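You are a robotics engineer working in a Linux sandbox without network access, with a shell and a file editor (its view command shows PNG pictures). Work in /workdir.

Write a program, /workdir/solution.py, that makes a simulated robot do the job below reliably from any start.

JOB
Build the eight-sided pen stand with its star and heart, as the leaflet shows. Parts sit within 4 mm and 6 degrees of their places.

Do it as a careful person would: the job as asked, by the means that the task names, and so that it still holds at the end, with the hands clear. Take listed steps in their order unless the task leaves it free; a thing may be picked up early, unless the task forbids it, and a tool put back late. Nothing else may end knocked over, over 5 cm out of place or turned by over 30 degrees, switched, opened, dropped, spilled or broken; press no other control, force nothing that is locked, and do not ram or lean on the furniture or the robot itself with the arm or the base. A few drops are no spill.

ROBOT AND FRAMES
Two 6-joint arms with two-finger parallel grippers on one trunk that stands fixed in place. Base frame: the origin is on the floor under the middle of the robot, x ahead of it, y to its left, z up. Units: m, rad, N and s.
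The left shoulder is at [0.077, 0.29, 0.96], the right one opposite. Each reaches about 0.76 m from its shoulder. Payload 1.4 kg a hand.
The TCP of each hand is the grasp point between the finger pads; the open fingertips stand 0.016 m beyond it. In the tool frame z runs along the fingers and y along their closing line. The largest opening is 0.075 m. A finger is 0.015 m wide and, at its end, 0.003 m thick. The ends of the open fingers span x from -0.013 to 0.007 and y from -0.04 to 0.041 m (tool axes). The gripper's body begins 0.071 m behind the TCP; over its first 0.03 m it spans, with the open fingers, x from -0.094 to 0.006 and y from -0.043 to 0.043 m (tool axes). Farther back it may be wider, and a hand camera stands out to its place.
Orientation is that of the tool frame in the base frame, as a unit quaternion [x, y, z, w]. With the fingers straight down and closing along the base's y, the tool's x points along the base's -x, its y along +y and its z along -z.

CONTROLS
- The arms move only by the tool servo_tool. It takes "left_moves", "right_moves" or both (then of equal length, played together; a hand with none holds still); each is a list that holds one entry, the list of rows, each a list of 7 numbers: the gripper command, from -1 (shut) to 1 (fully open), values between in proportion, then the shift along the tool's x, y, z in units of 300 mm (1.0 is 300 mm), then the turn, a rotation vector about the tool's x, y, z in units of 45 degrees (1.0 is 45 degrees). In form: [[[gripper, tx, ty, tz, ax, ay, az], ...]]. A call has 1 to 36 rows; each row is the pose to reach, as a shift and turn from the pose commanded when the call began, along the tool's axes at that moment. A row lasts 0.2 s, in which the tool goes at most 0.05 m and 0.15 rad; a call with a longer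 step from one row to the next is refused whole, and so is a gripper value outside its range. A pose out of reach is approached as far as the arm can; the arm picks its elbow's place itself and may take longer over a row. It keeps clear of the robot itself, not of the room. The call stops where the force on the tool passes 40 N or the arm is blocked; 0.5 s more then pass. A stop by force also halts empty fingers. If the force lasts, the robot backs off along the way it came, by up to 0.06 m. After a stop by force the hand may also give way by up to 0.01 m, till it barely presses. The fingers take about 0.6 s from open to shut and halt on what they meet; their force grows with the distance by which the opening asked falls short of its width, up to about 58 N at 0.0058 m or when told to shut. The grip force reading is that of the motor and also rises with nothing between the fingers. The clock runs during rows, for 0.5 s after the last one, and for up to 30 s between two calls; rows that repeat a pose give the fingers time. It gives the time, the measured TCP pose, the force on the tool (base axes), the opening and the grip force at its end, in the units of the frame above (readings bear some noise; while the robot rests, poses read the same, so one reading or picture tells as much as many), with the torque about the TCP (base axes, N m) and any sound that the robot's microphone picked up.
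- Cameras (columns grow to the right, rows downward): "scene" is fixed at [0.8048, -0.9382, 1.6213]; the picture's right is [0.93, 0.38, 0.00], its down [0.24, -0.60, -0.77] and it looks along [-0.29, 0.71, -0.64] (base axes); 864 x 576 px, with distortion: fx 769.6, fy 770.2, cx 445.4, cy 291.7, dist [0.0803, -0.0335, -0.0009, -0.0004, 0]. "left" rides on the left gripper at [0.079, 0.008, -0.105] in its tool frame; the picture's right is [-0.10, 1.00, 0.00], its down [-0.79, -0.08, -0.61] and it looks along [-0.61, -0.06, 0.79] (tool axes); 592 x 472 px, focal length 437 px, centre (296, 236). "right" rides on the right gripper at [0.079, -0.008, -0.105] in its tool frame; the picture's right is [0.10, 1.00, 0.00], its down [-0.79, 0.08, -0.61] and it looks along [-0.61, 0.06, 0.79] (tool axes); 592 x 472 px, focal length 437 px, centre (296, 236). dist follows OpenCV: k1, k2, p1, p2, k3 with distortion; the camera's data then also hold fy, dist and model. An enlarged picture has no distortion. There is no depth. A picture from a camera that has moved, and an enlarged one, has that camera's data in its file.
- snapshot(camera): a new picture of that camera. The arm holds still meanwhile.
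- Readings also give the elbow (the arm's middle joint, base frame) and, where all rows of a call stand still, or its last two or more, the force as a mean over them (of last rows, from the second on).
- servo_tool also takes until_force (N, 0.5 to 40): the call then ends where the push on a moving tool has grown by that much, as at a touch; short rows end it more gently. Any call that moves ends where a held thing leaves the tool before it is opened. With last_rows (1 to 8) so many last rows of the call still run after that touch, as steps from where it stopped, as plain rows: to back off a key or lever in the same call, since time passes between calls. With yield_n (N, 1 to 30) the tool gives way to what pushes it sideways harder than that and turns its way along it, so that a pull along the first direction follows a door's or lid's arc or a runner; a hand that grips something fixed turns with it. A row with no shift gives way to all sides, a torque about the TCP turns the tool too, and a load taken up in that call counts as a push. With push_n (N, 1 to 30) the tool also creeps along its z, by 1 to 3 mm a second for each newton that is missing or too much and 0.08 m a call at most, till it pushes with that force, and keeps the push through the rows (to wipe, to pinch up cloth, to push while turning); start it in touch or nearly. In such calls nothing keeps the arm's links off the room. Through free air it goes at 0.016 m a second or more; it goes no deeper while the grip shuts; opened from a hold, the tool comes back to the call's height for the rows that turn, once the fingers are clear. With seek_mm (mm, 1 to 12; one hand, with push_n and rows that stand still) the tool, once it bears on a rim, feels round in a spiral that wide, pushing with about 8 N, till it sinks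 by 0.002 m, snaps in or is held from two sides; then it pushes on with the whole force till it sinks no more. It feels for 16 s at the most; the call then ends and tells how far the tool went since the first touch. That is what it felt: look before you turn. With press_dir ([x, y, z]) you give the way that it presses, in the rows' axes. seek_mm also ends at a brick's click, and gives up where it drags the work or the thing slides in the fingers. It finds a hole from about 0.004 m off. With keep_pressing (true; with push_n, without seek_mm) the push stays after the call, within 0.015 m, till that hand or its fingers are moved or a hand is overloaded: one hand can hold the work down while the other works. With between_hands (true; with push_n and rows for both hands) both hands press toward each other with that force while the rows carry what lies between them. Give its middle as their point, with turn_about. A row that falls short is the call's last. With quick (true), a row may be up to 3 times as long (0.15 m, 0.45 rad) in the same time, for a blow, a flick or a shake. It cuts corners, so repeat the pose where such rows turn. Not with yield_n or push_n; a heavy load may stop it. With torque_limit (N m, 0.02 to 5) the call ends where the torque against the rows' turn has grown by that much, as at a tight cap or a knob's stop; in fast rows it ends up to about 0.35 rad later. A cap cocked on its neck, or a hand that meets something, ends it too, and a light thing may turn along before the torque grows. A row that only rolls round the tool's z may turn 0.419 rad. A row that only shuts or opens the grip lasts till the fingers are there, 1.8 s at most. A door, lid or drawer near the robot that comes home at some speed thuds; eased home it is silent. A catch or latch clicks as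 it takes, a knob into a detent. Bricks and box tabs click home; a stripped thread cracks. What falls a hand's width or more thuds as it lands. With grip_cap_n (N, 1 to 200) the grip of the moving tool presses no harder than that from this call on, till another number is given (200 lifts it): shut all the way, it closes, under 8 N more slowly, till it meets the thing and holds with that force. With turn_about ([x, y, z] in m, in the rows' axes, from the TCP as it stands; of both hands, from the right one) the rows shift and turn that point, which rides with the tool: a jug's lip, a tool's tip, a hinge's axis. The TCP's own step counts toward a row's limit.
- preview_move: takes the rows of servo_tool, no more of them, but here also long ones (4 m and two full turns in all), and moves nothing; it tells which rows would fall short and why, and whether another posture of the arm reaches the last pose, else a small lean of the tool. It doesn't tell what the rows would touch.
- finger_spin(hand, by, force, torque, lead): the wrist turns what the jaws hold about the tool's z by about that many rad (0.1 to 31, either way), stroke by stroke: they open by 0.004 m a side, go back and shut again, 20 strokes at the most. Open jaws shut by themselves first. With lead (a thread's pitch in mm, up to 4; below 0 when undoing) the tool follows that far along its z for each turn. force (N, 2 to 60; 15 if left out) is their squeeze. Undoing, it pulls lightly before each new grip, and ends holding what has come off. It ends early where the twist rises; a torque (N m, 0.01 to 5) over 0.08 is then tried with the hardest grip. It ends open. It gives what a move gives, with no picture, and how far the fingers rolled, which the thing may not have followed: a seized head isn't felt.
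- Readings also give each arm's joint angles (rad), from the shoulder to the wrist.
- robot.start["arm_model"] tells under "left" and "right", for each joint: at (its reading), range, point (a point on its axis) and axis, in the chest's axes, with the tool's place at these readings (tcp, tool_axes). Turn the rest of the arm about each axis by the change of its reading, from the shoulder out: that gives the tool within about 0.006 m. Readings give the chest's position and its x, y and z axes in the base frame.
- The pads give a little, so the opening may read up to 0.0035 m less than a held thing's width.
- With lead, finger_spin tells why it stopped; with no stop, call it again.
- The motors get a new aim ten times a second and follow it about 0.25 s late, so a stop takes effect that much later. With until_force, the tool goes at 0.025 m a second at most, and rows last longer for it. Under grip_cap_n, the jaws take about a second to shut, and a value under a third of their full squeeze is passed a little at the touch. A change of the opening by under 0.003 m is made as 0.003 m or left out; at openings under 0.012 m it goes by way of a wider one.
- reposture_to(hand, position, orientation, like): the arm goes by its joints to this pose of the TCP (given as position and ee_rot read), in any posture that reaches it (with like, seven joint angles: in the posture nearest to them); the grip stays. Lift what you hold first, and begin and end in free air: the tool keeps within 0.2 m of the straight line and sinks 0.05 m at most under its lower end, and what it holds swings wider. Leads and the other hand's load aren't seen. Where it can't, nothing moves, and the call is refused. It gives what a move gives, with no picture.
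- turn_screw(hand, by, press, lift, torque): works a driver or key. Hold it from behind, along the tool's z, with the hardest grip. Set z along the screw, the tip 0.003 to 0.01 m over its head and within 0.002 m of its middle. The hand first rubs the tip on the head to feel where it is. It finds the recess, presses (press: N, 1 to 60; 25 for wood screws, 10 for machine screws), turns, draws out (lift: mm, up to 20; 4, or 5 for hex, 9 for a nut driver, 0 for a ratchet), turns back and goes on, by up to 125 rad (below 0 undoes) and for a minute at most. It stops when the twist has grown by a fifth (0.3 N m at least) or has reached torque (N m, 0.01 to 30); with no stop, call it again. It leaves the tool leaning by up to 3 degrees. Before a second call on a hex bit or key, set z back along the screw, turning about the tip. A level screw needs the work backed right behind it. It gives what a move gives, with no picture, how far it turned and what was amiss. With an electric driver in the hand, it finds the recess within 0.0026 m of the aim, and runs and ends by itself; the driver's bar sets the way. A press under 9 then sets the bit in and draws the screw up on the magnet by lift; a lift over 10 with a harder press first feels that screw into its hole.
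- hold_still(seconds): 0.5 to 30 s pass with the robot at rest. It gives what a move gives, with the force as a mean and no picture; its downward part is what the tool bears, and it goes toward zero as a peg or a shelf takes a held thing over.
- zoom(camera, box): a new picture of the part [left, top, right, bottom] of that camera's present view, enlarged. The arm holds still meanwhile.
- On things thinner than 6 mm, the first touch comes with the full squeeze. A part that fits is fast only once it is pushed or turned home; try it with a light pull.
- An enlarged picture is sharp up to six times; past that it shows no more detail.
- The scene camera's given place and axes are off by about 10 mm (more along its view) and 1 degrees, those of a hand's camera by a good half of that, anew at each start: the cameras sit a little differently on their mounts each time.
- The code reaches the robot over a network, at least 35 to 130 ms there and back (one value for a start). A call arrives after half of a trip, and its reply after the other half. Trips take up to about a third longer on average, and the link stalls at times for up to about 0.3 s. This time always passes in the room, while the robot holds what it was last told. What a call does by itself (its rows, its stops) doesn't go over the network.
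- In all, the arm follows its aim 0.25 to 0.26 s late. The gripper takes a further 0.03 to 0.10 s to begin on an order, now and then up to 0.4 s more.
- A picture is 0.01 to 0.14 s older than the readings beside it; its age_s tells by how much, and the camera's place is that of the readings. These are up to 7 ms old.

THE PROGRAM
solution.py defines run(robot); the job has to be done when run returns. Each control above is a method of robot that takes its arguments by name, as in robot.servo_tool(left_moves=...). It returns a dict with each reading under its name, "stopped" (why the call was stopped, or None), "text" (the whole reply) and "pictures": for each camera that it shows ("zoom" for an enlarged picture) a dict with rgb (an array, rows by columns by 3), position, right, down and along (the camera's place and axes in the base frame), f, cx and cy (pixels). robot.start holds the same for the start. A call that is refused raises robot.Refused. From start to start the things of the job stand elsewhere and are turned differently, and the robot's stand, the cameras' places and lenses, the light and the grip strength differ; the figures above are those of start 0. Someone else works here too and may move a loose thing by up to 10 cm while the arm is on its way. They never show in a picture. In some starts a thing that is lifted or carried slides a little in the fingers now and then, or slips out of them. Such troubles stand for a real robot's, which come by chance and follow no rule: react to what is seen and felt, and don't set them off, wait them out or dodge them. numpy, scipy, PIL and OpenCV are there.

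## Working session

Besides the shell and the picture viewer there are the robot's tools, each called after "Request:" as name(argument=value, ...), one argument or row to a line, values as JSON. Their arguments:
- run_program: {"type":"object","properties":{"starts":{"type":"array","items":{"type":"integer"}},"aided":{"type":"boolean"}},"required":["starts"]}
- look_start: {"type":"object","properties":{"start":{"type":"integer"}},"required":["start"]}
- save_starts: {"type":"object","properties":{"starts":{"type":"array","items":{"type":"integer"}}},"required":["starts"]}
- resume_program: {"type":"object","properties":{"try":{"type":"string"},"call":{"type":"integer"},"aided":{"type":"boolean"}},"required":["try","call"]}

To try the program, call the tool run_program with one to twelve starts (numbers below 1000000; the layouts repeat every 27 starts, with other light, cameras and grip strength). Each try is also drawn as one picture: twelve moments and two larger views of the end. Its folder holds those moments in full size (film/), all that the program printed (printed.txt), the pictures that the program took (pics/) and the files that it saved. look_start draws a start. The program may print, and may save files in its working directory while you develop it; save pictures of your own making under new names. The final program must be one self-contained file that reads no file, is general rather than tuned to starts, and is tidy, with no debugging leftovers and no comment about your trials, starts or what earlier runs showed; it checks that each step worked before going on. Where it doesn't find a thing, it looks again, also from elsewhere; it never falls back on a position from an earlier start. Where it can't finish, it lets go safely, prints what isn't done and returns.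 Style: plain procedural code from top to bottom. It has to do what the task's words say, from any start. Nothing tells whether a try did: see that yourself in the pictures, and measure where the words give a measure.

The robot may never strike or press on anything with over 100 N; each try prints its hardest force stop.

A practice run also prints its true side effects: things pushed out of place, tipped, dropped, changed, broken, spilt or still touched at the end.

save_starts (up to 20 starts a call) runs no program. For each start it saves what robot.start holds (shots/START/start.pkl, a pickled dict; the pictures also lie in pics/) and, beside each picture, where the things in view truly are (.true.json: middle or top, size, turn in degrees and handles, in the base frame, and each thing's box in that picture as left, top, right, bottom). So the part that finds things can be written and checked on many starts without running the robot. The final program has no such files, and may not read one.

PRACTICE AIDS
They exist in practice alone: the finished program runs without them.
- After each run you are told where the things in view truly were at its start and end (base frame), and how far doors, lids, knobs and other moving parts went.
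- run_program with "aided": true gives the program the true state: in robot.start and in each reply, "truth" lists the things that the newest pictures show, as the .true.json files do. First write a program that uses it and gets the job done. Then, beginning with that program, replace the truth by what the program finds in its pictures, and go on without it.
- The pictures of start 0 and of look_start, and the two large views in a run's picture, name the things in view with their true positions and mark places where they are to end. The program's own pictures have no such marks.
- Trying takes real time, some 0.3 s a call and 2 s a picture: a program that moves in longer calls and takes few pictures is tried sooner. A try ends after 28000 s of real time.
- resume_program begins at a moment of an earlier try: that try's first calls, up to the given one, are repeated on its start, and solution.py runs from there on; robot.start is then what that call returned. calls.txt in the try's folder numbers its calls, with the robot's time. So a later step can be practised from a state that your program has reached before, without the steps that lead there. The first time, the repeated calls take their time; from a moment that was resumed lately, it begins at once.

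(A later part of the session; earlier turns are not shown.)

```bash
cd /workdir && sed -n 420,900p solution.py
```

```text
    rows, columns = np.nonzero(shown)
    _, expected, owner = trace(view, np.c_[columns, rows], others)
    shown[rows, columns] *= (owner < 0) | ((expected == WOOD) & (SHOWS_AS[WOOD, view["classes"][rows, columns]] < 1))
    blur = span * view["f"] / 6
    density = cv2.GaussianBlur(shown, (0, 0), blur)
    while density.max() > 0.1:
        pixel = np.unravel_index(density.argmax(), density.shape)[::-1]
        cv2.circle(density, [int(x) for x in pixel], int(4 * blur), 0, -1)
        yield pixel


def search(view, things, others, colour, period):
    """Tries things that rest on a level at every patch of a colour. Gives the motions, the likeliest first."""
    own = np.vstack([carry(frame, solid["points"]) for kind, frame in things for solid in SHAPES[kind]
                     if solid["colour"] == colour])
    middle, span = own.mean(0), np.ptp(own, axis=0)[:2].max()
    tries = []
    for pixel in patches_of(view, colour, min(span, 0.09), others):
        spot = on_level(view, pixel, middle[2])
        if spot[0] < 0.2 or np.hypot(*spot[:2]) > 0.9:
            continue
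        turns = []
        for angle in np.arange(0, period, min(15 * DEG, 0.03 / span)):
            motion = pose(spot) @ turn(z=angle) @ pose(-middle)
            step, merit = slide_level(view, moved(motion, things), others, max(0.4 * span, 0.05))
            turns.append((merit, step @ motion))
        tries.append(max(turns, key=lambda entry: entry[0]))
    return [motion for merit, motion in sorted(tries, key=lambda entry: -entry[0]) if merit > 0.3]


# ---------------------------------------------------------------- the arms' geometry and its errors

SIDE = dict(right=1, left=-1)
JOINT_LOW = np.array([-2.583, -1.536, 0.035, -1.536, 0.035, -2.059])
JOINT_HIGH = np.array([3.019, 2.059, 3.054, 1.536, 3.107, 2.059])
UPPER_ARM, FOREARM, FOREARM_SET, WRIST_LINK = 0.264, 0.245, 0.06, 0.074
TCP_FROM_WRIST = np.array([0.044, 0, 0.1663])
# An arm's errors: six joint offsets, the shift and turn of its camera, the shift and turn of its foot.
ERROR_SPREAD = np.r_[[0.04] * 6, [0.006] * 3, [0.01] * 3, [0.015] * 3, [0.004] * 3]


def shoulder(hand):
    return np.array([0.06, -0.3 * SIDE[hand], 0.96])


def about(axis, angle, position=(0, 0, 0)):
    """A pose at a position, turned about the x (0), y (1) or z (2) axis."""
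    result = np.eye(4)
    i, j = (axis + 1) % 3, (axis + 2) % 3
    result[i, i] = result[j, j] = np.cos(angle)
    result[j, i], result[i, j] = np.sin(angle), -np.sin(angle)
    result[:3, 3] = position
    return result


def forward(hand, q):
    side = SIDE[hand]
    return (about(2, side * q[0], shoulder(hand)) @ about(1, q[1], (0.02, 0, 0)) @ about(1, q[2], (0, 0, UPPER_ARM))
            @ about(1, q[3], (-FOREARM_SET, 0, FOREARM)) @ about(0, side * (q[4] - np.pi / 2), (0, 0, WRIST_LINK))
            @ about(2, side * q[5]) @ pose(TCP_FROM_WRIST))


def backward(hand, frame):
    """The joint angles for a tool pose, and how much farther the elbow could stretch."""
    side = SIDE[hand]
    wrist = frame[:3, 3] - frame[:3, :3] @ TCP_FROM_WRIST - shoulder(hand)
    bearing = np.arctan2(wrist[1], wrist[0])
    axes = (about(2, -bearing) @ frame)[:3, :3]
    pitch = np.arctan2(axes[0, 2], axes[2, 2]) % (2 * np.pi)
    out = np.hypot(*wrist[:2]) - 0.02 - WRIST_LINK * np.sin(pitch)
    high = wrist[2] - WRIST_LINK * np.cos(pitch)
    lower, kink = np.hypot(FOREARM, FOREARM_SET), np.arctan2(FOREARM_SET, FOREARM)
    bend = np.arccos(np.clip((out ** 2 + high ** 2 - UPPER_ARM ** 2 - lower ** 2) / (2 * UPPER_ARM * lower), -1, 1))
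    lift = np.arctan2(out, high) - np.arctan2(lower * np.sin(bend), UPPER_ARM + lower * np.cos(bend))
    q = [side * bearing, lift, bend + kink, pitch - lift - bend - kink,
         np.pi / 2 + side * np.arcsin(np.clip(-axes[1, 2], -1, 1)), side * np.arctan2(axes[1, 0], axes[1, 1])]
    return np.array(q), UPPER_ARM + lower - np.hypot(out, high)


def foot_of(errors):
    return pose(errors[12:15], rot(errors[15:18]))


def true_tool(hand, q, errors):
    return foot_of(errors) @ forward(hand, q + errors[:6])


def true_mount(mount, errors):
    return mount @ pose(errors[6:9], rot(errors[9:12]))


# ---------------------------------------------------------------- moving the arms

job = SimpleNamespace()
SHAKE = np.array([0.012, 0.03, -0.03, 0.025, 0.012, 0.012])
LAG = np.array([0.0042, 0.017, 0.012, 0.014, 0.0075, 0.005])
FULL_OPENING = 0.075


class Stuck(Exception):
    """A step cannot be finished."""


def call(control, **arguments):
    reply = getattr(job.robot, control)(**arguments)
    if "left_position" in reply:
        job.reading = reply
    return reply


def read_tool(hand):
    return pose(job.reading[hand + "_position"], Rotation.from_quat(job.reading[hand + "_ee_rot"]).as_matrix())


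def joints(hand):
    return backward(hand, read_tool(hand))[0]


def tool_at(hand, q):
    return true_tool(hand, q, job.arms[hand].errors)


def tool(hand):
    return tool_at(hand, joints(hand))


def opening(hand):
    return job.reading[hand + "_width"]


def joints_for(hand, frame):
    """The joint readings at which the tool truly has this pose, and the margin (m) by which it is in reach."""
    errors = job.arms[hand].errors
    q, slack = backward(hand, inv(foot_of(errors)) @ frame)
    q = q - errors[:6]
    wrist = carry(frame, -TCP_FROM_WRIST)[:2]
    off_body = min(np.hypot(*(wrist - shoulder(hand)[:2])) - 0.17, np.hypot(*wrist) - 0.19)
    stretch = backward(hand, forward(hand, q))[1] if q[2] > 0.3 else -0.01
    return q, min(slack, stretch, 0.1 * np.minimum(q - JOINT_LOW, JOINT_HIGH - q).min(), off_body)


def in_reach(hand, frames):
    return all(joints_for(hand, frame)[1] > 6 * MM for frame in frames)


def hand_pose(point, heading, tilt):
    """The TCP at a point; the fingers, leaning by tilt from straight down, point along the heading and close across it."""
    return pose(point) @ turn(z=heading) @ turn(y=-tilt) @ np.diag([-1.0, 1, -1, 1])


def bearing(hand, point):
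    return np.arctan2(*(point - shoulder(hand))[1::-1])


def send(hand, commands, **options):
    """Sends joint angles as rows."""
    arm = job.arms[hand]
    while len(commands):
        steps = [inv(forward(hand, arm.sent)) @ forward(hand, q) for q in commands[:36]]
        count = next((k for k, step in enumerate(steps) if np.linalg.norm(rotvec(step)) > 2.6), len(steps))
        rows = [[float(x) for x in (arm.grip, *step[:3, 3] / 0.3, *rotvec(step) / (45 * DEG))] for step in steps[:count]]
        reply = call("servo_tool", **{hand + "_moves": [rows]}, **options)
        arm.sent, commands = commands[count - 1], commands[count:]
        if reply["stopped"] or "out of reach" in reply["text"]:
            for each in job.arms if reply["stopped"] else [hand]:
                job.arms[each].aim = job.arms[each].sent = joints(each)
            if "left the tool" in reply["text"]:
                arm.load = None
            raise Stuck(f"the {hand} arm was stopped: {reply['stopped'] or 'out of reach'}")


def play(hand, path):
    """Moves along joint angles, each joint led by what its friction holds back."""
    arm = job.arms[hand]
    lead, commands = arm.sent - arm.sag - arm.aim, []
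    for q in path:
        lead = np.clip(lead + np.clip(4 * (q - arm.aim), -0.6 * LAG, 0.6 * LAG), -LAG, LAG)
        commands.append(q + lead + arm.sag)
        arm.aim = q
    send(hand, commands)


def eased(count):
    return (1 - np.cos(np.pi * np.arange(1, count + 1) / count)) / 2


def gap_between(first, second):
    return np.linalg.norm((second - first)[:3, 3]), np.linalg.norm(rotvec(inv(first) @ second))


def between(first, second, part):
    return pose(first[:3, 3] + part * (second - first)[:3, 3], first[:3, :3] @ rot(part * rotvec(inv(first) @ second)))


def paced(hand, curve, pace):
    """Joint angles along a curve (from 0 to 1), eased, with at most pace (m) or 3 * pace (rad) a row."""
    frames = [forward(hand, curve(part)) for part in np.linspace(0, 1, 21)]
    fastest = max(max(far, turned / 3) for far, turned in map(gap_between, frames, frames[1:])) * 20
    return [curve(part) for part in eased(max(2, int(np.ceil(fastest * np.pi / 2 / pace))))]


def straight(hand, start, goal, pace):
    first = tool_at(hand, start)
    return paced(hand, lambda part: joints_for(hand, between(first, goal, part))[0], pace)


def step_through(hand, *goals, pace=0.003):
    """Moves through these poses in short, even steps."""
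    start, path = tool_at(hand, job.arms[hand].aim), []
    for goal in goals:
        far, turned = gap_between(start, goal)
        count = max(3, int(np.ceil(max(far, turned / 3) / pace)))
        path += [joints_for(hand, between(start, goal, (k + 1) / count))[0] for k in range(count)]
        start = goal
    play(hand, path)


def nudge(hand, goal):
    """Moves to a nearby pose from where the tool has really got to."""
    job.arms[hand].aim = joints(hand)
    step_through(hand, goal, pace=0.002)


def shaken(q, strength=1.0, count=18):
    """Commands that wiggle ever less about a posture, so that the joints' friction doesn't hold them off it."""
    return [q + SHAKE * strength * (-1) ** k * (1 - k / count) for k in range(count + 1)]


def settle(hand, goal, within_mm=1.5, tries=2):
    """Brings the tool to a nearby pose in spite of the friction."""
    arm = job.arms[hand]
    wanted = joints_for(hand, goal)[0]
    for _ in range(tries):
        send(hand, [q + arm.sag for q in straight(hand, arm.aim, goal, 0.012) + shaken(wanted)])
        arm.aim = joints(hand)
        far, turned = gap_between(tool(hand), goal)
        arm.sag = np.clip(arm.sag + 0.4 * (wanted - arm.aim), -0.04, 0.04)
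        if max(far, 0.1 * turned) < within_mm * MM:
            return


def grip(hand, width, force=200, rows=4):
    """Sets the fingers' opening and the most that they squeeze. Gives the opening that they reach."""
    arm = job.arms[hand]
    arm.grip = float(np.clip(2 * width / FULL_OPENING - 1, -1, 1))
    send(hand, [arm.sent] * rows, grip_cap_n=force)
    return opening(hand)


# ---------------------------------------------------------------- keeping clear of things

HULLS = dict(
    base=[prism(box(-104, 52, -52, 52), 0, 13, 0), prism(box(-94, -62, -42, 42), 0, 29, 0),
          prism(circle(45.5, 8), 0, 29, 0), prism(circle(26, 8), 0, 41, 0)],
    holder=SHAPES["holder"], rim=[prism(circle(43.3, 8), 0, 18, 0)],
    liner=[prism(circle(29, 12), 0, 72, 0)], tipped=[prism(circle(29, 12), 0, 72, 0, ON_SIDE)],
    star=[prism(box(-5, 5, -2, 2), 0, 90, 0), prism(box(-26, 26, -2.5, 2.5), 88, 137, 0)],
    heart=[prism(box(-5, 5, -2, 2), 0, 45, 0), prism(box(-20, 20, -2.5, 2.5), 42, 77, 0)],
    **{kind: [prism(box(-10, 10, -2, 2), 0, 114, 0)] for kind in ("plain", "green", "stave")})
BLADE = [(15.5, -6), (8, -13), (0, -21), (-10, -31), (-20, -42), (-33, -60), (-44, -97)]


def hand_points(width):
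    """Points on the fingers, the gripper's body, the wrist and the camera, in the tool's axes."""
    points = [(x, side * (width / MM / 2 + thick), z) for z, edge in BLADE for side in (-1, 1)
              for x in np.linspace(edge, 5.5, int(2 - edge / 16)) for thick in (0, 3 + 0.33 * (15.5 - z))]
    points += [(x, y, z) for x in np.linspace(-97, 7, 6) for y in np.linspace(-43, 43, 5) for z in (-56, -85)]
    points += [(x, y, z) for x, y in circle(29, 8, (-44, 0)) for z in (-110, -135, -160, -190)]
    points += [(x, 0, -124) for x in (0, 20, 40, 60)]
    points += [(81 + x, y, -123 + z) for x, z in ((15, 0), (0, 15), (-15, 0), (0, -15)) for y in (-18, 0, 18)]
    return np.array(points) * MM


def hull_points(things):
    return np.vstack([carry(frame, hull["points"][::4]) for kind, frame in things for hull in HULLS[kind]])


def gaps_to(points, things):
    """How far each point is at least from the things."""
    gaps = np.full(len(points), 0.2)
    for kind, frame in things:
        for hull in HULLS[kind]:
            near = np.flatnonzero(np.linalg.norm(points - carry(frame, hull["middle"]), axis=1) < hull["radius"] + 0.05)
            planes = hull["planes"] @ inv(frame)
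            gaps[near] = np.minimum(gaps[near], (points[near] @ planes[:, :3].T + planes[:, 3]).max(1))
    return gaps


def other_hand(hand):
    return "left" if hand == "right" else "right"


def things_of(names):
    return [(job.kinds[name], job.poses[name]) for name in names]


def standing(*but):
    """The names of the things whose place is known, apart from those in a hand."""
    return [name for name in job.poses if name not in but and all(name != arm.load for arm in job.arms.values())]


def group_of(name):
    """A thing and what stands in it."""
    return [name] + [other for other in standing() if job.stands_in.get(other) == name]


def loaded_points(hand, width):
    arm = job.arms[hand]
    load = [hull_points([(job.kinds[arm.load], arm.hold)])] if arm.load else []
    return np.vstack([hand_points(width)] + load)


def clearances(hand, frames, width, but=()):
    """For each tool pose, the least gap from the hand and its load to the things, the table and the other hand."""
    own = loaded_points(hand, width)
    points = np.vstack([carry(frame, own) for frame in frames])
    other = other_hand(hand)
    neighbour = cKDTree(carry(tool(other), loaded_points(other, opening(other))))
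    gaps = np.minimum(gaps_to(points, things_of(standing(*but))), points[:, 2] - TABLE)
    gaps = np.minimum(gaps, neighbour.query(points, distance_upper_bound=0.08)[0] - 0.025)
    return gaps.reshape(len(frames), -1).min(1)


def raised(hand, frame, height, back):
    """The pose lifted, and drawn toward the shoulder by back or by as much more as its reach asks."""
    inward = -turn(z=bearing(hand, frame[:3, 3]))[:3, 0]
    choices = [pose(height * UP + inward * (back + more)) @ frame for more in np.arange(0, 0.2, 0.01)]
    return next((choice for choice in choices if joints_for(hand, choice)[1] > 0.003), frame)


def travel(hand, goal, pace=0.04):
    """Goes to a pose in free air, over or round what is in the way."""
    arm = job.arms[hand]
    start, width = tool_at(hand, arm.aim), opening(hand)
    if joints_for(hand, goal)[1] < 0:
        raise Stuck(f"the {hand} hand cannot reach a pose that it needs")
    needed = min(0.02, clearances(hand, [start, goal], width).min() - 2 * MM)
    routes = []
    for level, back in [(0, 0)] + [(level, back) for back in (0, 0.06, 0.14) for level in (0.86, 0.9, 0.94, 0.98, 1.02)]:
        ends = [raised(hand, end, max(level - end[2, 3], 0), back) for end in (start, goal)]
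        first, last = (joints_for(hand, end)[0] for end in ends)
        route = paced(hand, lambda part: first + part * (last - first), pace)
        if level:
            route = straight(hand, arm.aim, ends[0], 0.6 * pace) + route + straight(hand, last, goal, 0.6 * pace)
        else:
            route = paced(hand, lambda part: arm.aim + part * (joints_for(hand, goal)[0] - arm.aim), pace)
        fine = [a + part * (b - a) for a, b in zip([arm.aim] + route, route) for part in (1 / 3, 2 / 3, 1)]
        routes.append((clearances(hand, [tool_at(hand, q) for q in fine], width).min(), route))
        if routes[-1][0] >= needed:
            break
    gap, route = max(routes, key=lambda entry: entry[0])
    if gap < min(needed, 4 * MM):
        raise Stuck(f"the {hand} hand finds no free way")
    play(hand, route)


# ---------------------------------------------------------------- looking, and learning the arms' errors

FINGERTIPS = np.array([(4.5, -39.5, 16), (4.5, 40.5, 16)]) * MM
CLEAR_RAY = np.array([-np.sin(21 * DEG), 0, np.cos(21 * DEG)])
LEVEL = [0.02, 0.02, 1e-6, 1e-5, 1e-5, 10 * DEG]
KEY_COLOUR = dict(holder=WOOD, base=MAGENTA, rim=MAGENTA, liner=PINK, tipped=PINK, plain=PALE, green=GREEN, star=YELLOW, heart=RED)
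PERIOD = dict(holder=2 * np.pi, base=2 * np.pi, rim=45 * DEG, liner=1 * DEG,
              **dict.fromkeys(("tipped", "plain", "green", "star", "heart"), np.pi))


def camera_pose(camera):
    if camera == "scene":
        return job.scene_camera
    arm = job.arms[camera]
    return tool(camera) @ true_mount(arm.mount, arm.errors)


def look(camera, points=None, margin=0.0):
    """A view of these points with a margin (m) round them, or of all that the camera sees."""
    whole = dict(job.lenses[camera], camera=camera_pose(camera))
    low, high = np.zeros(2), whole["size"].astype(float)
    if points is not None:
        pixels = np.clip(project(whole, points), low, high)
        pad = 6 + margin * whole["f"] / np.linalg.norm(np.mean(points, 0) - whole["camera"][:3, 3])
        half = high * np.clip(((np.ptp(pixels, axis=0) + 2 * pad) / high).max(), 1 / 6, 1) / 2
        middle = np.clip((pixels.min(0) + pixels.max(0)) / 2, half, high - half)
        low, high = middle - half, middle + half
    reply = call("zoom", camera=camera, box=[int(round(x)) for x in (*low, *high)])
    return dict(make_view(reply["pictures"]["zoom"], whole["white"]), camera=camera_pose(camera))


def view_pose(hand, target, heading, tilt, distance):
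    """A tool pose from which the hand's camera sees the target clear of the fingers."""
    frame = hand_pose(target, heading, tilt)
    return frame @ pose(-job.arms[hand].mount[:3, 3] - distance * CLEAR_RAY)


def calibrate(hand):
    """Fits the arm's errors to where its camera was seen to be, and to where it sees its own fingertips."""
    arm = job.arms[hand]

    def misfits(errors):
        mount = true_mount(arm.mount, errors)
        found = [errors / ERROR_SPREAD]
        for q, camera, point in arm.sightings:
            slip = true_tool(hand, q, errors) @ mount @ inv(camera)
            found += [(carry(slip, point) - point) / MM, rotvec(slip) / (0.4 * DEG)]
        if arm.tips is not None:
            seen = carry(inv(mount), FINGERTIPS)
            found.append((seen[:, :2] / seen[:, 2:] - arm.tips).ravel() / 0.002)
        return np.concatenate(found)

    arm.errors = least_squares(misfits, arm.errors, x_scale=ERROR_SPREAD, loss="soft_l1", f_scale=2.0, max_nfev=8).x


def find_fingertips(hand, view):
    """Where the open fingers end in the hand's own picture, as directions; None if they don't stand out."""
    own = dict(view, camera=true_mount(job.arms[hand].mount, job.arms[hand].errors))
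    _, patches = cv2.connectedComponents((view["classes"] == DARK).astype(np.uint8))
    tips = []
    for tip in FINGERTIPS:
        column, row = project(own, tip + (-10 * MM, 0.2 * tip[1], -40 * MM)).astype(int)
        rows, columns = np.nonzero((patches == patches[row, column]) & (patches > 0))
        near = np.abs(columns - project(own, tip)[0]) < 50
        if not near.any():
            return None
        top = near & (rows <= rows[near].min() + 1)
        tips.append((columns[top].mean(), rows[near].min()))
        if np.ptp(columns[top]) > 12 or np.linalg.norm(tips[-1] - project(own, tip)) > 60:
            return None
    return (np.array(tips) - view["centre"]) / view["f"]


def sight(hand, view, names, doubt):
    """Learns from a hand's view of things whose places are known. Gives whether they matched."""
    things = things_of(names)
    if aim_camera(view, things, things_of(standing(*names)), doubt) < 0.4:
        return False
    points = points_of(things)
    point = points[within(view, project(view, points))].mean(0)
    arm = job.arms[hand]
    arm.sightings = arm.sightings[:6] + arm.sightings[6:][-12:] + [(joints(hand), view["camera"], point)]
    calibrate(hand)
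    return True


def learn_arm(hand, names):
    """Views the things from several sides to learn the arm's errors."""
    arm = job.arms[hand]
    target = np.mean([job.poses[name][:3, 3] for name in names[:2]], 0) + 0.04 * UP
    tips = []
    for swing, tilt, distance in ((0, 10, 0.33), (50, 15, 0.33), (25, 30, 0.36), (-25, 25, 0.36), (-55, 5, 0.33), (0, 25, 0.31)):
        goals = [view_pose(hand, target, bearing(hand, target) + swing * DEG, (tilt + more) * DEG, distance)
                 for more in (0, 10, -10, 20, -20, 30, 40)]
        goals = [goal for goal in goals if joints_for(hand, goal)[1] > 0.01 and clearances(hand, [goal], FULL_OPENING)[0] > 0.045]
        if not goals:
            continue
        travel(hand, goals[0])
        view = look(hand)
        tips += [found for found in [find_fingertips(hand, view)] if found is not None]
        arm.tips = np.median(tips, 0) if tips else None
        sight(hand, view, names, 0.03 if arm.sightings else 0.06)
    if len(arm.sightings) < 3 or arm.tips is None:
        raise Stuck(f"the {hand} camera does not make out the parts")


def displace(names, motion):
    for name in names:
        job.poses[name] = motion @ job.poses[name]


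def refit(name, doubt, spread=LEVEL):
    """Measures a thing on the table, and what stands in it, near its last known place. Gives whether it is there."""
    names = group_of(name)
    things, others = things_of(names), things_of(standing(*names))
    view = look("scene", points_of(things), doubt + 0.01)
    step = slide_level(view, things, others, doubt)[0] if doubt > 4 * MM else np.eye(4)
    things = moved(step, things)
    if name == "base":
        things, others = things[:1], others + things[1:]
    motion, share = fit([view], things, others, reaches_for(min(doubt, 0.015)), spread)
    there = share > (0.7 if job.kinds[name] == "liner" else 0.5)
    if there:
        displace(names, motion @ step)
    return there
```

Request:
run_program(
  starts=[300,301,302,303,304,305,306,307,308,309,310,311],
)

```text
start 300: the program ran to its end; ended at 837 s after 530 calls; force stops 0; side effects: none; picture: runs/062_start300/film.png
truly, at the start (base frame, m): pen stand base middle [0.534, -0.014, 0.76], turned 27.0 degrees; card liner middle [0.685, -0.081, 0.776], turned 29.0 degrees; eight-sided rim middle [0.618, -0.198, 0.749], turned 109.0 degrees; card star middle [0.459, 0.18, 0.814], turned -44.0 degrees; card heart middle [0.501, 0.137, 0.784], turned -44.0 degrees; plain stave middle [0.33, 0.042, 0.803], turned -44.0 degrees; green stave middle [0.362, 0.075, 0.803], turned -44.0 degrees; plain stave middle [0.401, 0.038, 0.803], turned -44.0 degrees; green stave middle [0.369, 0.005, 0.803], turned -44.0 degrees; plain stave middle [0.432, 0.071, 0.803], turned -44.0 degrees; green stave middle [0.394, 0.109, 0.803], turned -44.0 degrees; plain stave middle [0.426, 0.142, 0.803], turned -44.0 degrees; green stave middle [0.464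, 0.104, 0.803], turned -44.0 degrees; stave holder middle [0.411, 0.088, 0.75], turned -44.0 degrees; pen stand leaflet middle [0.739, 0.132, 0.873], turned -49.0 degrees
truly, at the end (base frame, m): pen stand base middle [0.5, -0.028, 0.76], turned 12.0 degrees; card liner middle [0.525, -0.022, 0.806], turned 0.0 degrees; eight-sided rim middle [0.526, -0.022, 0.866], turned 101.0 degrees; card star middle [0.445, -0.014, 0.822], turned 11.0 degrees; card heart middle [0.455, -0.062, 0.792], turned 11.0 degrees; plain stave middle [0.532, -0.052, 0.811], turned -168.0 degrees; green stave middle [0.543, 0.003, 0.811], turned -33.0 degrees; plain stave middle [0.555, -0.017, 0.811], turned -78.0 degrees; green stave middle [0.552, -0.04, 0.811], turned -123.0 degrees; plain stave middle [0.495, -0.029, 0.811], turned -79.0 degrees; green stave middle [0.509, -0.049, 0.811], turned -33.0 degrees; plain stave middle [0.52, 0.009, 0.811], turned -168.0 degrees; green stave middle [0.5, -0.006, 0.811], turned -123.0 degrees; stave holder middle [0.41, 0.09, 0.75], turned -44.0 degrees
The pen stand is built.

start 301: the program ran to its end; ended at 1039 s after 677 calls; force stops 0; side effects: none; picture: runs/062_start301/film.png
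truly, at the start (base frame, m): pen stand base middle [0.642, -0.039, 0.76], turned -132.0 degrees; card liner middle [0.778, -0.102, 0.776], turned -32.0 degrees; eight-sided rim middle [0.672, -0.201, 0.749], turned -4.0 degrees; card star middle [0.539, 0.214, 0.814], turned -45.0 degrees; card heart middle [0.58, 0.171, 0.784], turned -45.0 degrees; plain stave middle [0.408, 0.077, 0.803], turned -45.0 degrees; green stave middle [0.44, 0.11, 0.803], turned -45.0 degrees; plain stave middle [0.479, 0.072, 0.803], turned -45.0 degrees; green stave middle [0.447, 0.039, 0.803], turned -45.0 degrees; plain stave middle [0.511, 0.105, 0.803], turned -45.0 degrees; green stave middle [0.473, 0.143, 0.803], turned -45.0 degrees; plain stave middle [0.505, 0.176, 0.803], turned -45.0 degrees; green stave middle [0.543, 0.138, 0.803], turned -45.0 degrees; stave holder middle [0.49, 0.122, 0.75], turned -45.0 degrees
truly, at the end (base frame, m): pen stand base middle [0.553, -0.019, 0.76], turned 19.0 degrees; card liner middle [0.578, -0.011, 0.806], turned -151.0 degrees; eight-sided rim middle [0.579, -0.011, 0.866], turned 19.0 degrees; card star middle [0.496, -0.01, 0.822], turned 19.0 degrees; card heart middle [0.512, -0.058, 0.792], turned 18.0 degrees; plain stave middle [0.606, 0.0, 0.811], turned -71.0 degrees; green stave middle [0.591, 0.017, 0.811], turned -26.0 degrees; plain stave middle [0.588, -0.04, 0.811], turned -161.0 degrees; green stave middle [0.606, -0.025, 0.811], turned -116.0 degrees; plain stave middle [0.568, 0.019, 0.811], turned -161.0 degrees; green stave middle [0.565, -0.039, 0.811], turned -26.0 degrees; plain stave middle [0.549, -0.021, 0.811], turned -71.0 degrees; green stave middle [0.55, 0.004, 0.811], turned -116.0 degrees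; stave holder middle [0.487, 0.124, 0.75], turned -45.0 degrees
Trouble: the star part sits crooked
The pen stand is built.

start 302: the program ran to its end; ended at 932 s after 581 calls; force stops 0; side effects: none; picture: runs/062_start302/film.png
truly, at the start (base frame, m): pen stand base middle [0.626, -0.047, 0.76], turned -36.0 degrees; card liner middle [0.659, -0.221, 0.776], turned 112.0 degrees; eight-sided rim middle [0.532, -0.141, 0.749], turned -144.0 degrees; card star middle [0.505, 0.106, 0.814], turned -46.0 degrees; card heart middle [0.546, 0.062, 0.784], turned -46.0 degrees; plain stave middle [0.372, -0.028, 0.803], turned -46.0 degrees; green stave middle [0.405, 0.004, 0.803], turned -46.0 degrees; plain stave middle [0.443, -0.034, 0.803], turned -46.0 degrees; green stave middle [0.41, -0.066, 0.803], turned -46.0 degrees; plain stave middle [0.476, -0.002, 0.803], turned -46.0 degrees; green stave middle [0.438, 0.037, 0.803], turned -46.0 degrees; plain stave middle [0.471, 0.069, 0.803], turned -46.0 degrees; green stave middle [0.509, 0.03, 0.803], turned -46.0 degrees; stave holder middle [0.455, 0.015, 0.75], turned -46.0 degrees
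truly, at the end (base frame, m): pen stand base middle [0.512, -0.119, 0.76], turned 5.0 degrees; card liner middle [0.537, -0.116, 0.806], turned 84.0 degrees; eight-sided rim middle [0.539, -0.115, 0.866], turned -173.0 degrees; card star middle [0.458, -0.1, 0.822], turned 5.0 degrees; card heart middle [0.463, -0.147, 0.792], turned 5.0 degrees; plain stave middle [0.541, -0.147, 0.811], turned -175.0 degrees; green stave middle [0.558, -0.093, 0.811], turned -39.0 degrees; plain stave middle [0.568, -0.114, 0.811], turned -85.0 degrees; green stave middle [0.561, -0.135, 0.811], turned -130.0 degrees; plain stave middle [0.507, -0.119, 0.811], turned -85.0 degrees; green stave middle [0.518, -0.14, 0.811], turned -40.0 degrees; plain stave middle [0.535, -0.085, 0.811], turned -175.0 degrees; green stave middle [0.514, -0.096, 0.811], turned -129.0 degrees; stave holder middle [0.451, 0.021, 0.75], turned -47.0 degrees
The pen stand is built.

start 303: the program ran to its end; ended at 955 s after 619 calls; force stops 0; side effects: none; picture: runs/062_start303/film.png
truly, at the start (base frame, m): pen stand base middle [0.562, -0.216, 0.76], turned 131.0 degrees; card liner middle [0.61, -0.093, 0.776], turned -158.0 degrees; eight-sided rim middle [0.743, -0.221, 0.749], turned 50.0 degrees; card star middle [0.515, 0.139, 0.814], turned -47.0 degrees; card heart middle [0.555, 0.094, 0.784], turned -47.0 degrees; plain stave middle [0.38, 0.007, 0.803], turned -47.0 degrees; green stave middle [0.413, 0.038, 0.803], turned -47.0 degrees; plain stave middle [0.45, -0.001, 0.803], turned -47.0 degrees; green stave middle [0.417, -0.033, 0.803], turned -47.0 degrees; plain stave middle [0.484, 0.031, 0.803], turned -47.0 degrees; green stave middle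 [0.447, 0.07, 0.803], turned -47.0 degrees; plain stave middle [0.48, 0.101, 0.803], turned -47.0 degrees; green stave middle [0.517, 0.062, 0.803], turned -47.0 degrees; stave holder middle [0.463, 0.048, 0.75], turned -47.0 degrees; pen stand leaflet middle [0.734, 0.111, 0.873], turned -45.0 degrees
truly, at the end (base frame, m): pen stand base middle [0.523, -0.094, 0.76], turned 13.0 degrees; card liner middle [0.548, -0.089, 0.806], turned 75.0 degrees; eight-sided rim middle [0.548, -0.089, 0.866], turned 57.0 degrees; card star middle [0.467, -0.082, 0.822], turned 13.0 degrees; card heart middle [0.477, -0.128, 0.792], turned 12.0 degrees; plain stave middle [0.579, -0.081, 0.811], turned -77.0 degrees; green stave middle [0.564, -0.063, 0.811], turned -32.0 degrees; plain stave middle [0.555, -0.119, 0.811], turned -167.0 degrees; green stave middle [0.574, -0.105, 0.811], turned -121.0 degrees; plain stave middle [0.541, -0.059, 0.811], turned -167.0 degrees; green stave middle [0.531, -0.115, 0.811], turned -32.0 degrees; plain stave middle [0.517, -0.095, 0.811], turned -76.0 degrees; green stave middle [0.522, -0.072, 0.811], turned -122.0 degrees; stave holder middle [0.463, 0.053, 0.75], turned -46.0 degrees
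Trouble: the star part sits crooked
The pen stand is built.

start 304: the program ran to its end; ended at 864 s after 526 calls; force stops 0; side effects: none; picture: runs/062_start304/film.png
truly, at the start (base frame, m): pen stand base middle [0.517, -0.01, 0.76], turned -145.0 degrees; card liner middle [0.762, -0.132, 0.776], turned 11.0 degrees; eight-sided rim middle [0.626, -0.208, 0.749], turned 92.0 degrees; card star middle [0.456, 0.212, 0.814], turned -40.0 degrees; card heart middle [0.501, 0.173, 0.784], turned -40.0 degrees; plain stave middle [0.338, 0.065, 0.803], turned -40.0 degrees; green stave middle [0.367, 0.1, 0.803], turned -40.0 degrees; plain stave middle [0.408, 0.066, 0.803], turned -40.0 degrees; green stave middle [0.379, 0.03, 0.803], turned -40.0 degrees; plain stave middle [0.438, 0.101, 0.803], turned -40.0 degrees; green stave middle [0.396, 0.136, 0.803], turned -40.0 degrees; plain stave middle [0.425, 0.171, 0.803], turned -40.0 degrees; green stave middle [0.467, 0.137, 0.803], turned -40.0 degrees; stave holder middle [0.415, 0.116, 0.75], turned -40.0 degrees; pen stand leaflet middle [0.727, 0.164, 0.873], turned -48.0 degrees
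truly, at the end (base frame, m): pen stand base middle [0.496, -0.017, 0.76], turned 13.0 degrees; card liner middle [0.521, -0.012, 0.806], turned -111.0 degrees; eight-sided rim middle [0.522, -0.011, 0.866], turned 103.0 degrees; card star middle [0.441, -0.009, 0.822], turned 13.0 degrees; card heart middle [0.451, -0.051, 0.792], turned 13.0 degrees; plain stave middle [0.551, -0.005, 0.811], turned -77.0 degrees; green stave middle [0.538, 0.014, 0.811], turned -32.0 degrees; plain stave middle [0.529, -0.042, 0.811], turned -167.0 degrees; green stave middle [0.548, -0.028, 0.811], turned -122.0 degrees; plain stave middle [0.515, 0.018, 0.811], turned -167.0 degrees; green stave middle [0.505, -0.038, 0.811], turned -32.0 degrees; plain stave middle [0.491, -0.018, 0.811], turned -77.0 degrees; green stave middle [0.495, 0.005, 0.811], turned -122.0 degrees; stave holder middle [0.414, 0.117, 0.75], turned -40.0 degrees
The pen stand is built.

start 305: the program ran to its end; ended at 876 s after 544 calls; force stops 0; side effects: none; picture: runs/062_start305/film.png
truly, at the start (base frame, m): pen stand base middle [0.579, -0.061, 0.76], turned 48.0 degrees; card liner middle [0.737, -0.282, 0.776], turned -29.0 degrees; eight-sided rim middle [0.697, -0.127, 0.749], turned -52.0 degrees; card star middle [0.455, 0.109, 0.814], turned -44.0 degrees; card heart middle [0.497, 0.067, 0.784], turned -44.0 degrees; plain stave middle [0.326, -0.029, 0.803], turned -44.0 degrees; green stave middle [0.358, 0.004, 0.803], turned -44.0 degrees; plain stave middle [0.397, -0.033, 0.803], turned -44.0 degrees; green stave middle [0.365, -0.067, 0.803], turned -44.0 degrees; plain stave middle [0.429, 0.0, 0.803], turned -44.0 degrees; green stave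 middle [0.39, 0.037, 0.803], turned -44.0 degrees; plain stave middle [0.422, 0.07, 0.803], turned -44.0 degrees; green stave middle [0.461, 0.033, 0.803], turned -44.0 degrees; stave holder middle [0.408, 0.017, 0.75], turned -44.0 degrees; pen stand leaflet middle [0.743, 0.07, 0.873], turned -49.0 degrees
truly, at the end (base frame, m): pen stand base middle [0.5, -0.099, 0.76], turned 7.0 degrees; card liner middle [0.526, -0.096, 0.806], turned -49.0 degrees; eight-sided rim middle [0.526, -0.095, 0.866], turned -83.0 degrees; card star middle [0.445, -0.082, 0.822], turned 7.0 degrees; card heart middle [0.451, -0.13, 0.792], turned 6.0 degrees; plain stave middle [0.529, -0.126, 0.811], turned -173.0 degrees; green stave middle [0.544, -0.072, 0.811], turned -38.0 degrees; plain stave middle [0.556, -0.092, 0.811], turned -83.0 degrees; green stave middle [0.549, -0.115, 0.811], turned -128.0 degrees; plain stave middle [0.495, -0.1, 0.811], turned -83.0 degrees; green stave middle [0.507, -0.12, 0.811], turned -38.0 degrees; plain stave middle [0.522, -0.065, 0.811], turned -173.0 degrees; green stave middle [0.501, -0.077, 0.811], turned -128.0 degrees; stave holder middle [0.406, 0.018, 0.75], turned -44.0 degrees
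The pen stand is built.

start 306: the program ran to its end; ended at 940 s after 550 calls; force stops 0; side effects: none; picture: runs/062_start306/film.png
truly, at the start (base frame, m): pen stand base middle [0.637, 0.027, 0.76], turned 40.0 degrees; card liner middle [0.511, -0.076, 0.776], turned 21.0 degrees; eight-sided rim middle [0.734, -0.084, 0.749], turned 47.0 degrees; card star middle [0.525, 0.209, 0.814], turned -37.0 degrees; card heart middle [0.571, 0.172, 0.784], turned -37.0 degrees; plain stave middle [0.414, 0.056, 0.803], turned -37.0 degrees; green stave middle [0.441, 0.093, 0.803], turned -37.0 degrees; plain stave middle [0.484, 0.061, 0.803], turned -37.0 degrees; green stave middle [0.457, 0.024, 0.803], turned -37.0 degrees; plain stave middle [0.512, 0.097, 0.803], turned -37.0 degrees; green stave middle [0.469, 0.13, 0.803], turned -37.0 degrees; plain stave middle [0.496, 0.167, 0.803], turned -37.0 degrees; green stave middle [0.54, 0.134, 0.803], turned -37.0 degrees; stave holder middle [0.489, 0.111, 0.75], turned -37.0 degrees
truly, at the end (base frame, m): pen stand base middle [0.571, -0.017, 0.76], turned 19.0 degrees; card liner middle [0.595, -0.008, 0.806], turned -21.0 degrees; eight-sided rim middle [0.595, -0.008, 0.866], turned 64.0 degrees; card star middle [0.514, -0.012, 0.822], turned 19.0 degrees; card heart middle [0.529, -0.056, 0.792], turned 18.0 degrees; plain stave middle [0.605, -0.037, 0.811], turned -161.0 degrees; green stave middle [0.61, 0.019, 0.811], turned -26.0 degrees; plain stave middle [0.624, 0.001, 0.811], turned -71.0 degrees; green stave middle [0.622, -0.022, 0.811], turned -116.0 degrees; plain stave middle [0.566, -0.019, 0.811], turned -71.0 degrees; green stave middle [0.582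, -0.036, 0.811], turned -26.0 degrees; plain stave middle [0.586, 0.021, 0.811], turned -161.0 degrees; green stave middle [0.568, 0.005, 0.811], turned -116.0 degrees; stave holder middle [0.488, 0.112, 0.75], turned -37.0 degrees
The pen stand is built.

start 307: the program ran to its end; ended at 885 s after 537 calls; force stops 0; side effects: none; picture: runs/062_start307/film.png
truly, at the start (base frame, m): pen stand base middle [0.603, 0.008, 0.76], turned 174.0 degrees; card liner middle [0.493, -0.129, 0.776], turned -15.0 degrees; eight-sided rim middle [0.661, -0.198, 0.749], turned 102.0 degrees; card star middle [0.515, 0.225, 0.814], turned -45.0 degrees; card heart middle [0.556, 0.181, 0.784], turned -45.0 degrees; plain stave middle [0.384, 0.089, 0.803], turned -45.0 degrees; green stave middle [0.416, 0.121, 0.803], turned -45.0 degrees; plain stave middle [0.454, 0.083, 0.803], turned -45.0 degrees; green stave middle [0.422, 0.051, 0.803], turned -45.0 degrees; plain stave middle [0.487, 0.116, 0.803], turned -45.0 degrees; green stave middle [0.448, 0.154, 0.803], turned -45.0 degrees; plain stave middle [0.481, 0.187, 0.803], turned -45.0 degrees; green stave middle [0.519, 0.149, 0.803], turned -45.0 degrees; stave holder middle [0.466, 0.133, 0.75], turned -45.0 degrees; pen stand leaflet middle [0.734, 0.182, 0.873], turned -45.0 degrees
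truly, at the end (base frame, m): pen stand base middle [0.522, -0.004, 0.76], turned 16.0 degrees; card liner middle [0.547, 0.003, 0.806], turned -140.0 degrees; eight-sided rim middle [0.547, 0.004, 0.866], turned 106.0 degrees; card star middle [0.465, 0.005, 0.822], turned 16.0 degrees; card heart middle [0.479, -0.041, 0.792], turned 16.0 degrees; plain stave middle [0.577, 0.012, 0.811], turned -74.0 degrees; green stave middle [0.562, 0.03, 0.811], turned -29.0 degrees; plain stave middle [0.555, -0.027, 0.811], turned -163.0 degrees; green stave middle [0.574, -0.012, 0.811], turned -118.0 degrees; plain stave middle [0.538, 0.034, 0.811], turned -164.0 degrees; green stave middle [0.532, -0.024, 0.811], turned -29.0 degrees; plain stave middle [0.516, -0.005, 0.811], turned -74.0 degrees; green stave middle [0.52, 0.018, 0.811], turned -119.0 degrees; stave holder middle [0.463, 0.136, 0.75], turned -45.0 degrees
The pen stand is built.

start 308: the program ran to its end; ended at 1163 s after 808 calls; force stops 0; side effects: none; picture: runs/062_start308/film.png
truly, at the start (base frame, m): pen stand base middle [0.605, -0.089, 0.76], turned -48.0 degrees; card liner middle [0.557, -0.192, 0.776], turned -28.0 degrees; eight-sided rim middle [0.685, -0.311, 0.749], turned 63.0 degrees; card star middle [0.5, 0.095, 0.814], turned -43.0 degrees; card heart middle [0.542, 0.053, 0.784], turned -43.0 degrees; plain stave middle [0.373, -0.046, 0.803], turned -43.0 degrees; green stave middle [0.405, -0.012, 0.803], turned -43.0 degrees; plain stave middle [0.444, -0.049, 0.803], turned -43.0 degrees; green stave middle [0.413, -0.083, 0.803], turned -43.0 degrees; plain stave middle [0.475, -0.015, 0.803], turned -43.0 degrees; green stave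 middle [0.436, 0.022, 0.803], turned -43.0 degrees; plain stave middle [0.467, 0.055, 0.803], turned -43.0 degrees; green stave middle [0.507, 0.019, 0.803], turned -43.0 degrees; stave holder middle [0.454, 0.001, 0.75], turned -43.0 degrees; pen stand leaflet middle [0.737, 0.078, 0.873], turned -49.0 degrees
truly, at the end (base frame, m): pen stand base middle [0.531, -0.129, 0.76], turned 8.0 degrees; card liner middle [0.557, -0.126, 0.806], turned -60.0 degrees; eight-sided rim middle [0.557, -0.125, 0.866], turned 52.0 degrees; card star middle [0.477, -0.114, 0.822], turned 8.0 degrees; card heart middle [0.484, -0.16, 0.792], turned 7.0 degrees; plain stave middle [0.562, -0.156, 0.811], turned -171.0 degrees; green stave middle [0.576, -0.101, 0.811], turned -37.0 degrees; plain stave middle [0.587, -0.121, 0.811], turned -81.0 degrees; green stave middle [0.582, -0.144, 0.811], turned -126.0 degrees; plain stave middle [0.526, -0.13, 0.811], turned -81.0 degrees; green stave middle [0.539, -0.151, 0.811], turned -36.0 degrees; plain stave middle [0.553, -0.094, 0.811], turned -172.0 degrees; green stave middle [0.532, -0.107, 0.811], turned -127.0 degrees; stave holder middle [0.45, 0.005, 0.75], turned -43.0 degrees
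Trouble: the base is not where it was
Trouble: the star part sits crooked
The pen stand is built.

start 309: the program ran to its end; ended at 947 s after 566 calls; force stops 0; side effects: none; picture: runs/062_start309/film.png
truly, at the start (base frame, m): pen stand base middle [0.467, -0.109, 0.76], turned -135.0 degrees; card liner middle [0.583, -0.016, 0.776], turned 145.0 degrees; eight-sided rim middle [0.723, -0.273, 0.749], turned -109.0 degrees; card star middle [0.45, 0.111, 0.814], turned -42.0 degrees; card heart middle [0.493, 0.069, 0.784], turned -42.0 degrees; plain stave middle [0.325, -0.032, 0.803], turned -42.0 degrees; green stave middle [0.356, 0.003, 0.803], turned -42.0 degrees; plain stave middle [0.396, -0.033, 0.803], turned -42.0 degrees; green stave middle [0.365, -0.068, 0.803], turned -42.0 degrees; plain stave middle [0.427, 0.001, 0.803], turned -42.0 degrees; green stave middle [0.387, 0.037, 0.803], turned -42.0 degrees; plain stave middle [0.418, 0.071, 0.803], turned -42.0 degrees; green stave middle [0.458, 0.035, 0.803], turned -42.0 degrees; stave holder middle [0.405, 0.017, 0.75], turned -42.0 degrees; pen stand leaflet middle [0.723, 0.098, 0.873], turned -50.0 degrees
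truly, at the end (base frame, m): pen stand base middle [0.511, -0.083, 0.76], turned 11.0 degrees; card liner middle [0.536, -0.078, 0.806], turned 13.0 degrees; eight-sided rim middle [0.536, -0.077, 0.866], turned -79.0 degrees; card star middle [0.455, -0.069, 0.823], turned 10.0 degrees; card heart middle [0.465, -0.116, 0.792], turned 10.0 degrees; plain stave middle [0.568, -0.072, 0.811], turned -79.0 degrees; green stave middle [0.554, -0.052, 0.811], turned -34.0 degrees; plain stave middle [0.542, -0.108, 0.811], turned -169.0 degrees; green stave middle [0.562, -0.095, 0.811], turned -124.0 degrees; plain stave middle [0.53, -0.047, 0.811], turned -168.0 degrees; green stave middle [0.52, -0.104, 0.811], turned -34.0 degrees; plain stave middle [0.506, -0.084, 0.811], turned -79.0 degrees; green stave middle [0.51, -0.061, 0.811], turned -124.0 degrees; stave holder middle [0.404, 0.018, 0.75], turned -42.0 degrees
The pen stand is built.

start 310: the program ran to its end; ended at 976 s after 643 calls; force stops 0; side effects: none; picture: runs/062_start310/film.png
truly, at the start (base frame, m): pen stand base middle [0.579, -0.052, 0.76], turned -151.0 degrees; card liner middle [0.43, -0.108, 0.776], turned 67.0 degrees; eight-sided rim middle [0.675, -0.249, 0.749], turned 118.0 degrees; card star middle [0.448, 0.126, 0.814], turned -41.0 degrees; card heart middle [0.492, 0.085, 0.784], turned -41.0 degrees; plain stave middle [0.326, -0.018, 0.803], turned -41.0 degrees; green stave middle [0.357, 0.016, 0.803], turned -41.0 degrees; plain stave middle [0.397, -0.019, 0.803], turned -41.0 degrees; green stave middle [0.367, -0.054, 0.803], turned -41.0 degrees; plain stave middle [0.427, 0.015, 0.803], turned -41.0 degrees; green stave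 middle [0.387, 0.051, 0.803], turned -41.0 degrees; plain stave middle [0.417, 0.086, 0.803], turned -41.0 degrees; green stave middle [0.458, 0.05, 0.803], turned -41.0 degrees; stave holder middle [0.405, 0.031, 0.75], turned -41.0 degrees; pen stand leaflet middle [0.717, 0.109, 0.873], turned -46.0 degrees
truly, at the end (base frame, m): pen stand base middle [0.492, -0.088, 0.76], turned 8.0 degrees; card liner middle [0.518, -0.085, 0.806], turned -70.0 degrees; eight-sided rim middle [0.518, -0.085, 0.866], turned 143.0 degrees; card star middle [0.438, -0.069, 0.822], turned 8.0 degrees; card heart middle [0.445, -0.12, 0.792], turned 8.0 degrees; plain stave middle [0.548, -0.081, 0.811], turned -82.0 degrees; green stave middle [0.536, -0.061, 0.811], turned -37.0 degrees; plain stave middle [0.523, -0.116, 0.811], turned -171.0 degrees; green stave middle [0.543, -0.104, 0.811], turned -126.0 degrees; plain stave middle [0.514, -0.055, 0.811], turned -171.0 degrees; green stave middle [0.5, -0.11, 0.811], turned -37.0 degrees; plain stave middle [0.488, -0.089, 0.811], turned -82.0 degrees; green stave middle [0.493, -0.067, 0.811], turned -127.0 degrees; stave holder middle [0.404, 0.033, 0.75], turned -41.0 degrees
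Trouble: the star part sits crooked
The pen stand is built.

start 311: the program ran to its end; ended at 900 s after 548 calls; force stops 0; side effects: none; picture: runs/062_start311/film.png
truly, at the start (base frame, m): pen stand base middle [0.595, -0.086, 0.76], turned 99.0 degrees; card liner middle [0.55, -0.28, 0.776], turned 51.0 degrees; eight-sided rim middle [0.689, -0.273, 0.749], turned 88.0 degrees; card star middle [0.485, 0.162, 0.814], turned -36.0 degrees; card heart middle [0.533, 0.125, 0.784], turned -36.0 degrees; plain stave middle [0.376, 0.008, 0.803], turned -36.0 degrees; green stave middle [0.403, 0.046, 0.803], turned -36.0 degrees; plain stave middle [0.447, 0.014, 0.803], turned -36.0 degrees; green stave middle [0.42, -0.024, 0.803], turned -36.0 degrees; plain stave middle [0.474, 0.051, 0.803], turned -36.0 degrees; green stave middle [0.431, 0.083, 0.803], turned -36.0 degrees; plain stave middle [0.458, 0.12, 0.803], turned -36.0 degrees; green stave middle [0.501, 0.088, 0.803], turned -36.0 degrees; stave holder middle [0.451, 0.064, 0.75], turned -36.0 degrees
truly, at the end (base frame, m): pen stand base middle [0.537, -0.065, 0.76], turned 13.0 degrees; card liner middle [0.562, -0.059, 0.806], turned 38.0 degrees; eight-sided rim middle [0.563, -0.058, 0.866], turned 103.0 degrees; card star middle [0.481, -0.053, 0.822], turned 12.0 degrees; card heart middle [0.492, -0.1, 0.792], turned 12.0 degrees; plain stave middle [0.57, -0.089, 0.811], turned -166.0 degrees; green stave middle [0.579, -0.033, 0.811], turned -32.0 degrees; plain stave middle [0.592, -0.052, 0.811], turned -77.0 degrees; green stave middle [0.589, -0.076, 0.811], turned -121.0 degrees; plain stave middle [0.532, -0.066, 0.811], turned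 -77.0 degrees; green stave middle [0.546, -0.085, 0.811], turned -32.0 degrees; plain stave middle [0.556, -0.028, 0.811], turned -167.0 degrees; green stave middle [0.536, -0.042, 0.811], turned -122.0 degrees; stave holder middle [0.449, 0.065, 0.75], turned -36.0 degrees
Trouble: the rim is not where it was
The pen stand is built.
```

```bash
cd /workdir && cat tmp/judge2.py && cmp solution.py final_v4.py && ls runs/062_start300
```

```text
# lines: start | base x y z turn | liner | rim | star | heart | then staves as p/g x y turn (mm)
import sys,numpy as np
for line in sys.stdin:
    F=[f.split() for f in line.strip().split('|')]
    if len(F)<3: continue
    b=np.array(F[1],float); c,s=np.cos(np.radians(b[3])),np.sin(np.radians(b[3])); out=[]
    for n,f in zip(['liner','rim','star','heart']+['stave']*8,F[2:]):
        g=f[0]=='g'; v=np.array(f[1:] if n=='stave' else f,float)
        d=v[:3]-b[:3]; q=np.array([c*d[0]+s*d[1]-26,-s*d[0]+c*d[1],d[2]]); ang=np.degrees(np.arctan2(q[1],q[0])); rel=v[3]-b[3]
        if n=='stave':
            k=round((ang-45*g)/90)*90+45*g; w=(31.5*np.cos(np.radians(k)),31.5*np.sin(np.radians(k)),51); e=(rel-k)%180-90
        else: w,e=dict(liner=((0,0,46),0),rim=((0,0,106),(rel+22.5)%45-22.5),star=((-78,24,62),(rel+90)%180-90),heart=((-78,-24,32),(rel+90)%180-90))[n]
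        out.append((np.linalg.norm(q-w),abs(e),n))
    print(F[0][0],len(out),'parts; worst %.1f mm (%s), %.0f deg'%(max(out)[0],max(out)[2],max(o[1] for o in out)),' '.join('%.1f'%o[0] for o in out[:4]))
calls.txt
film
film.png
pics
printed.txt
solution.py
```

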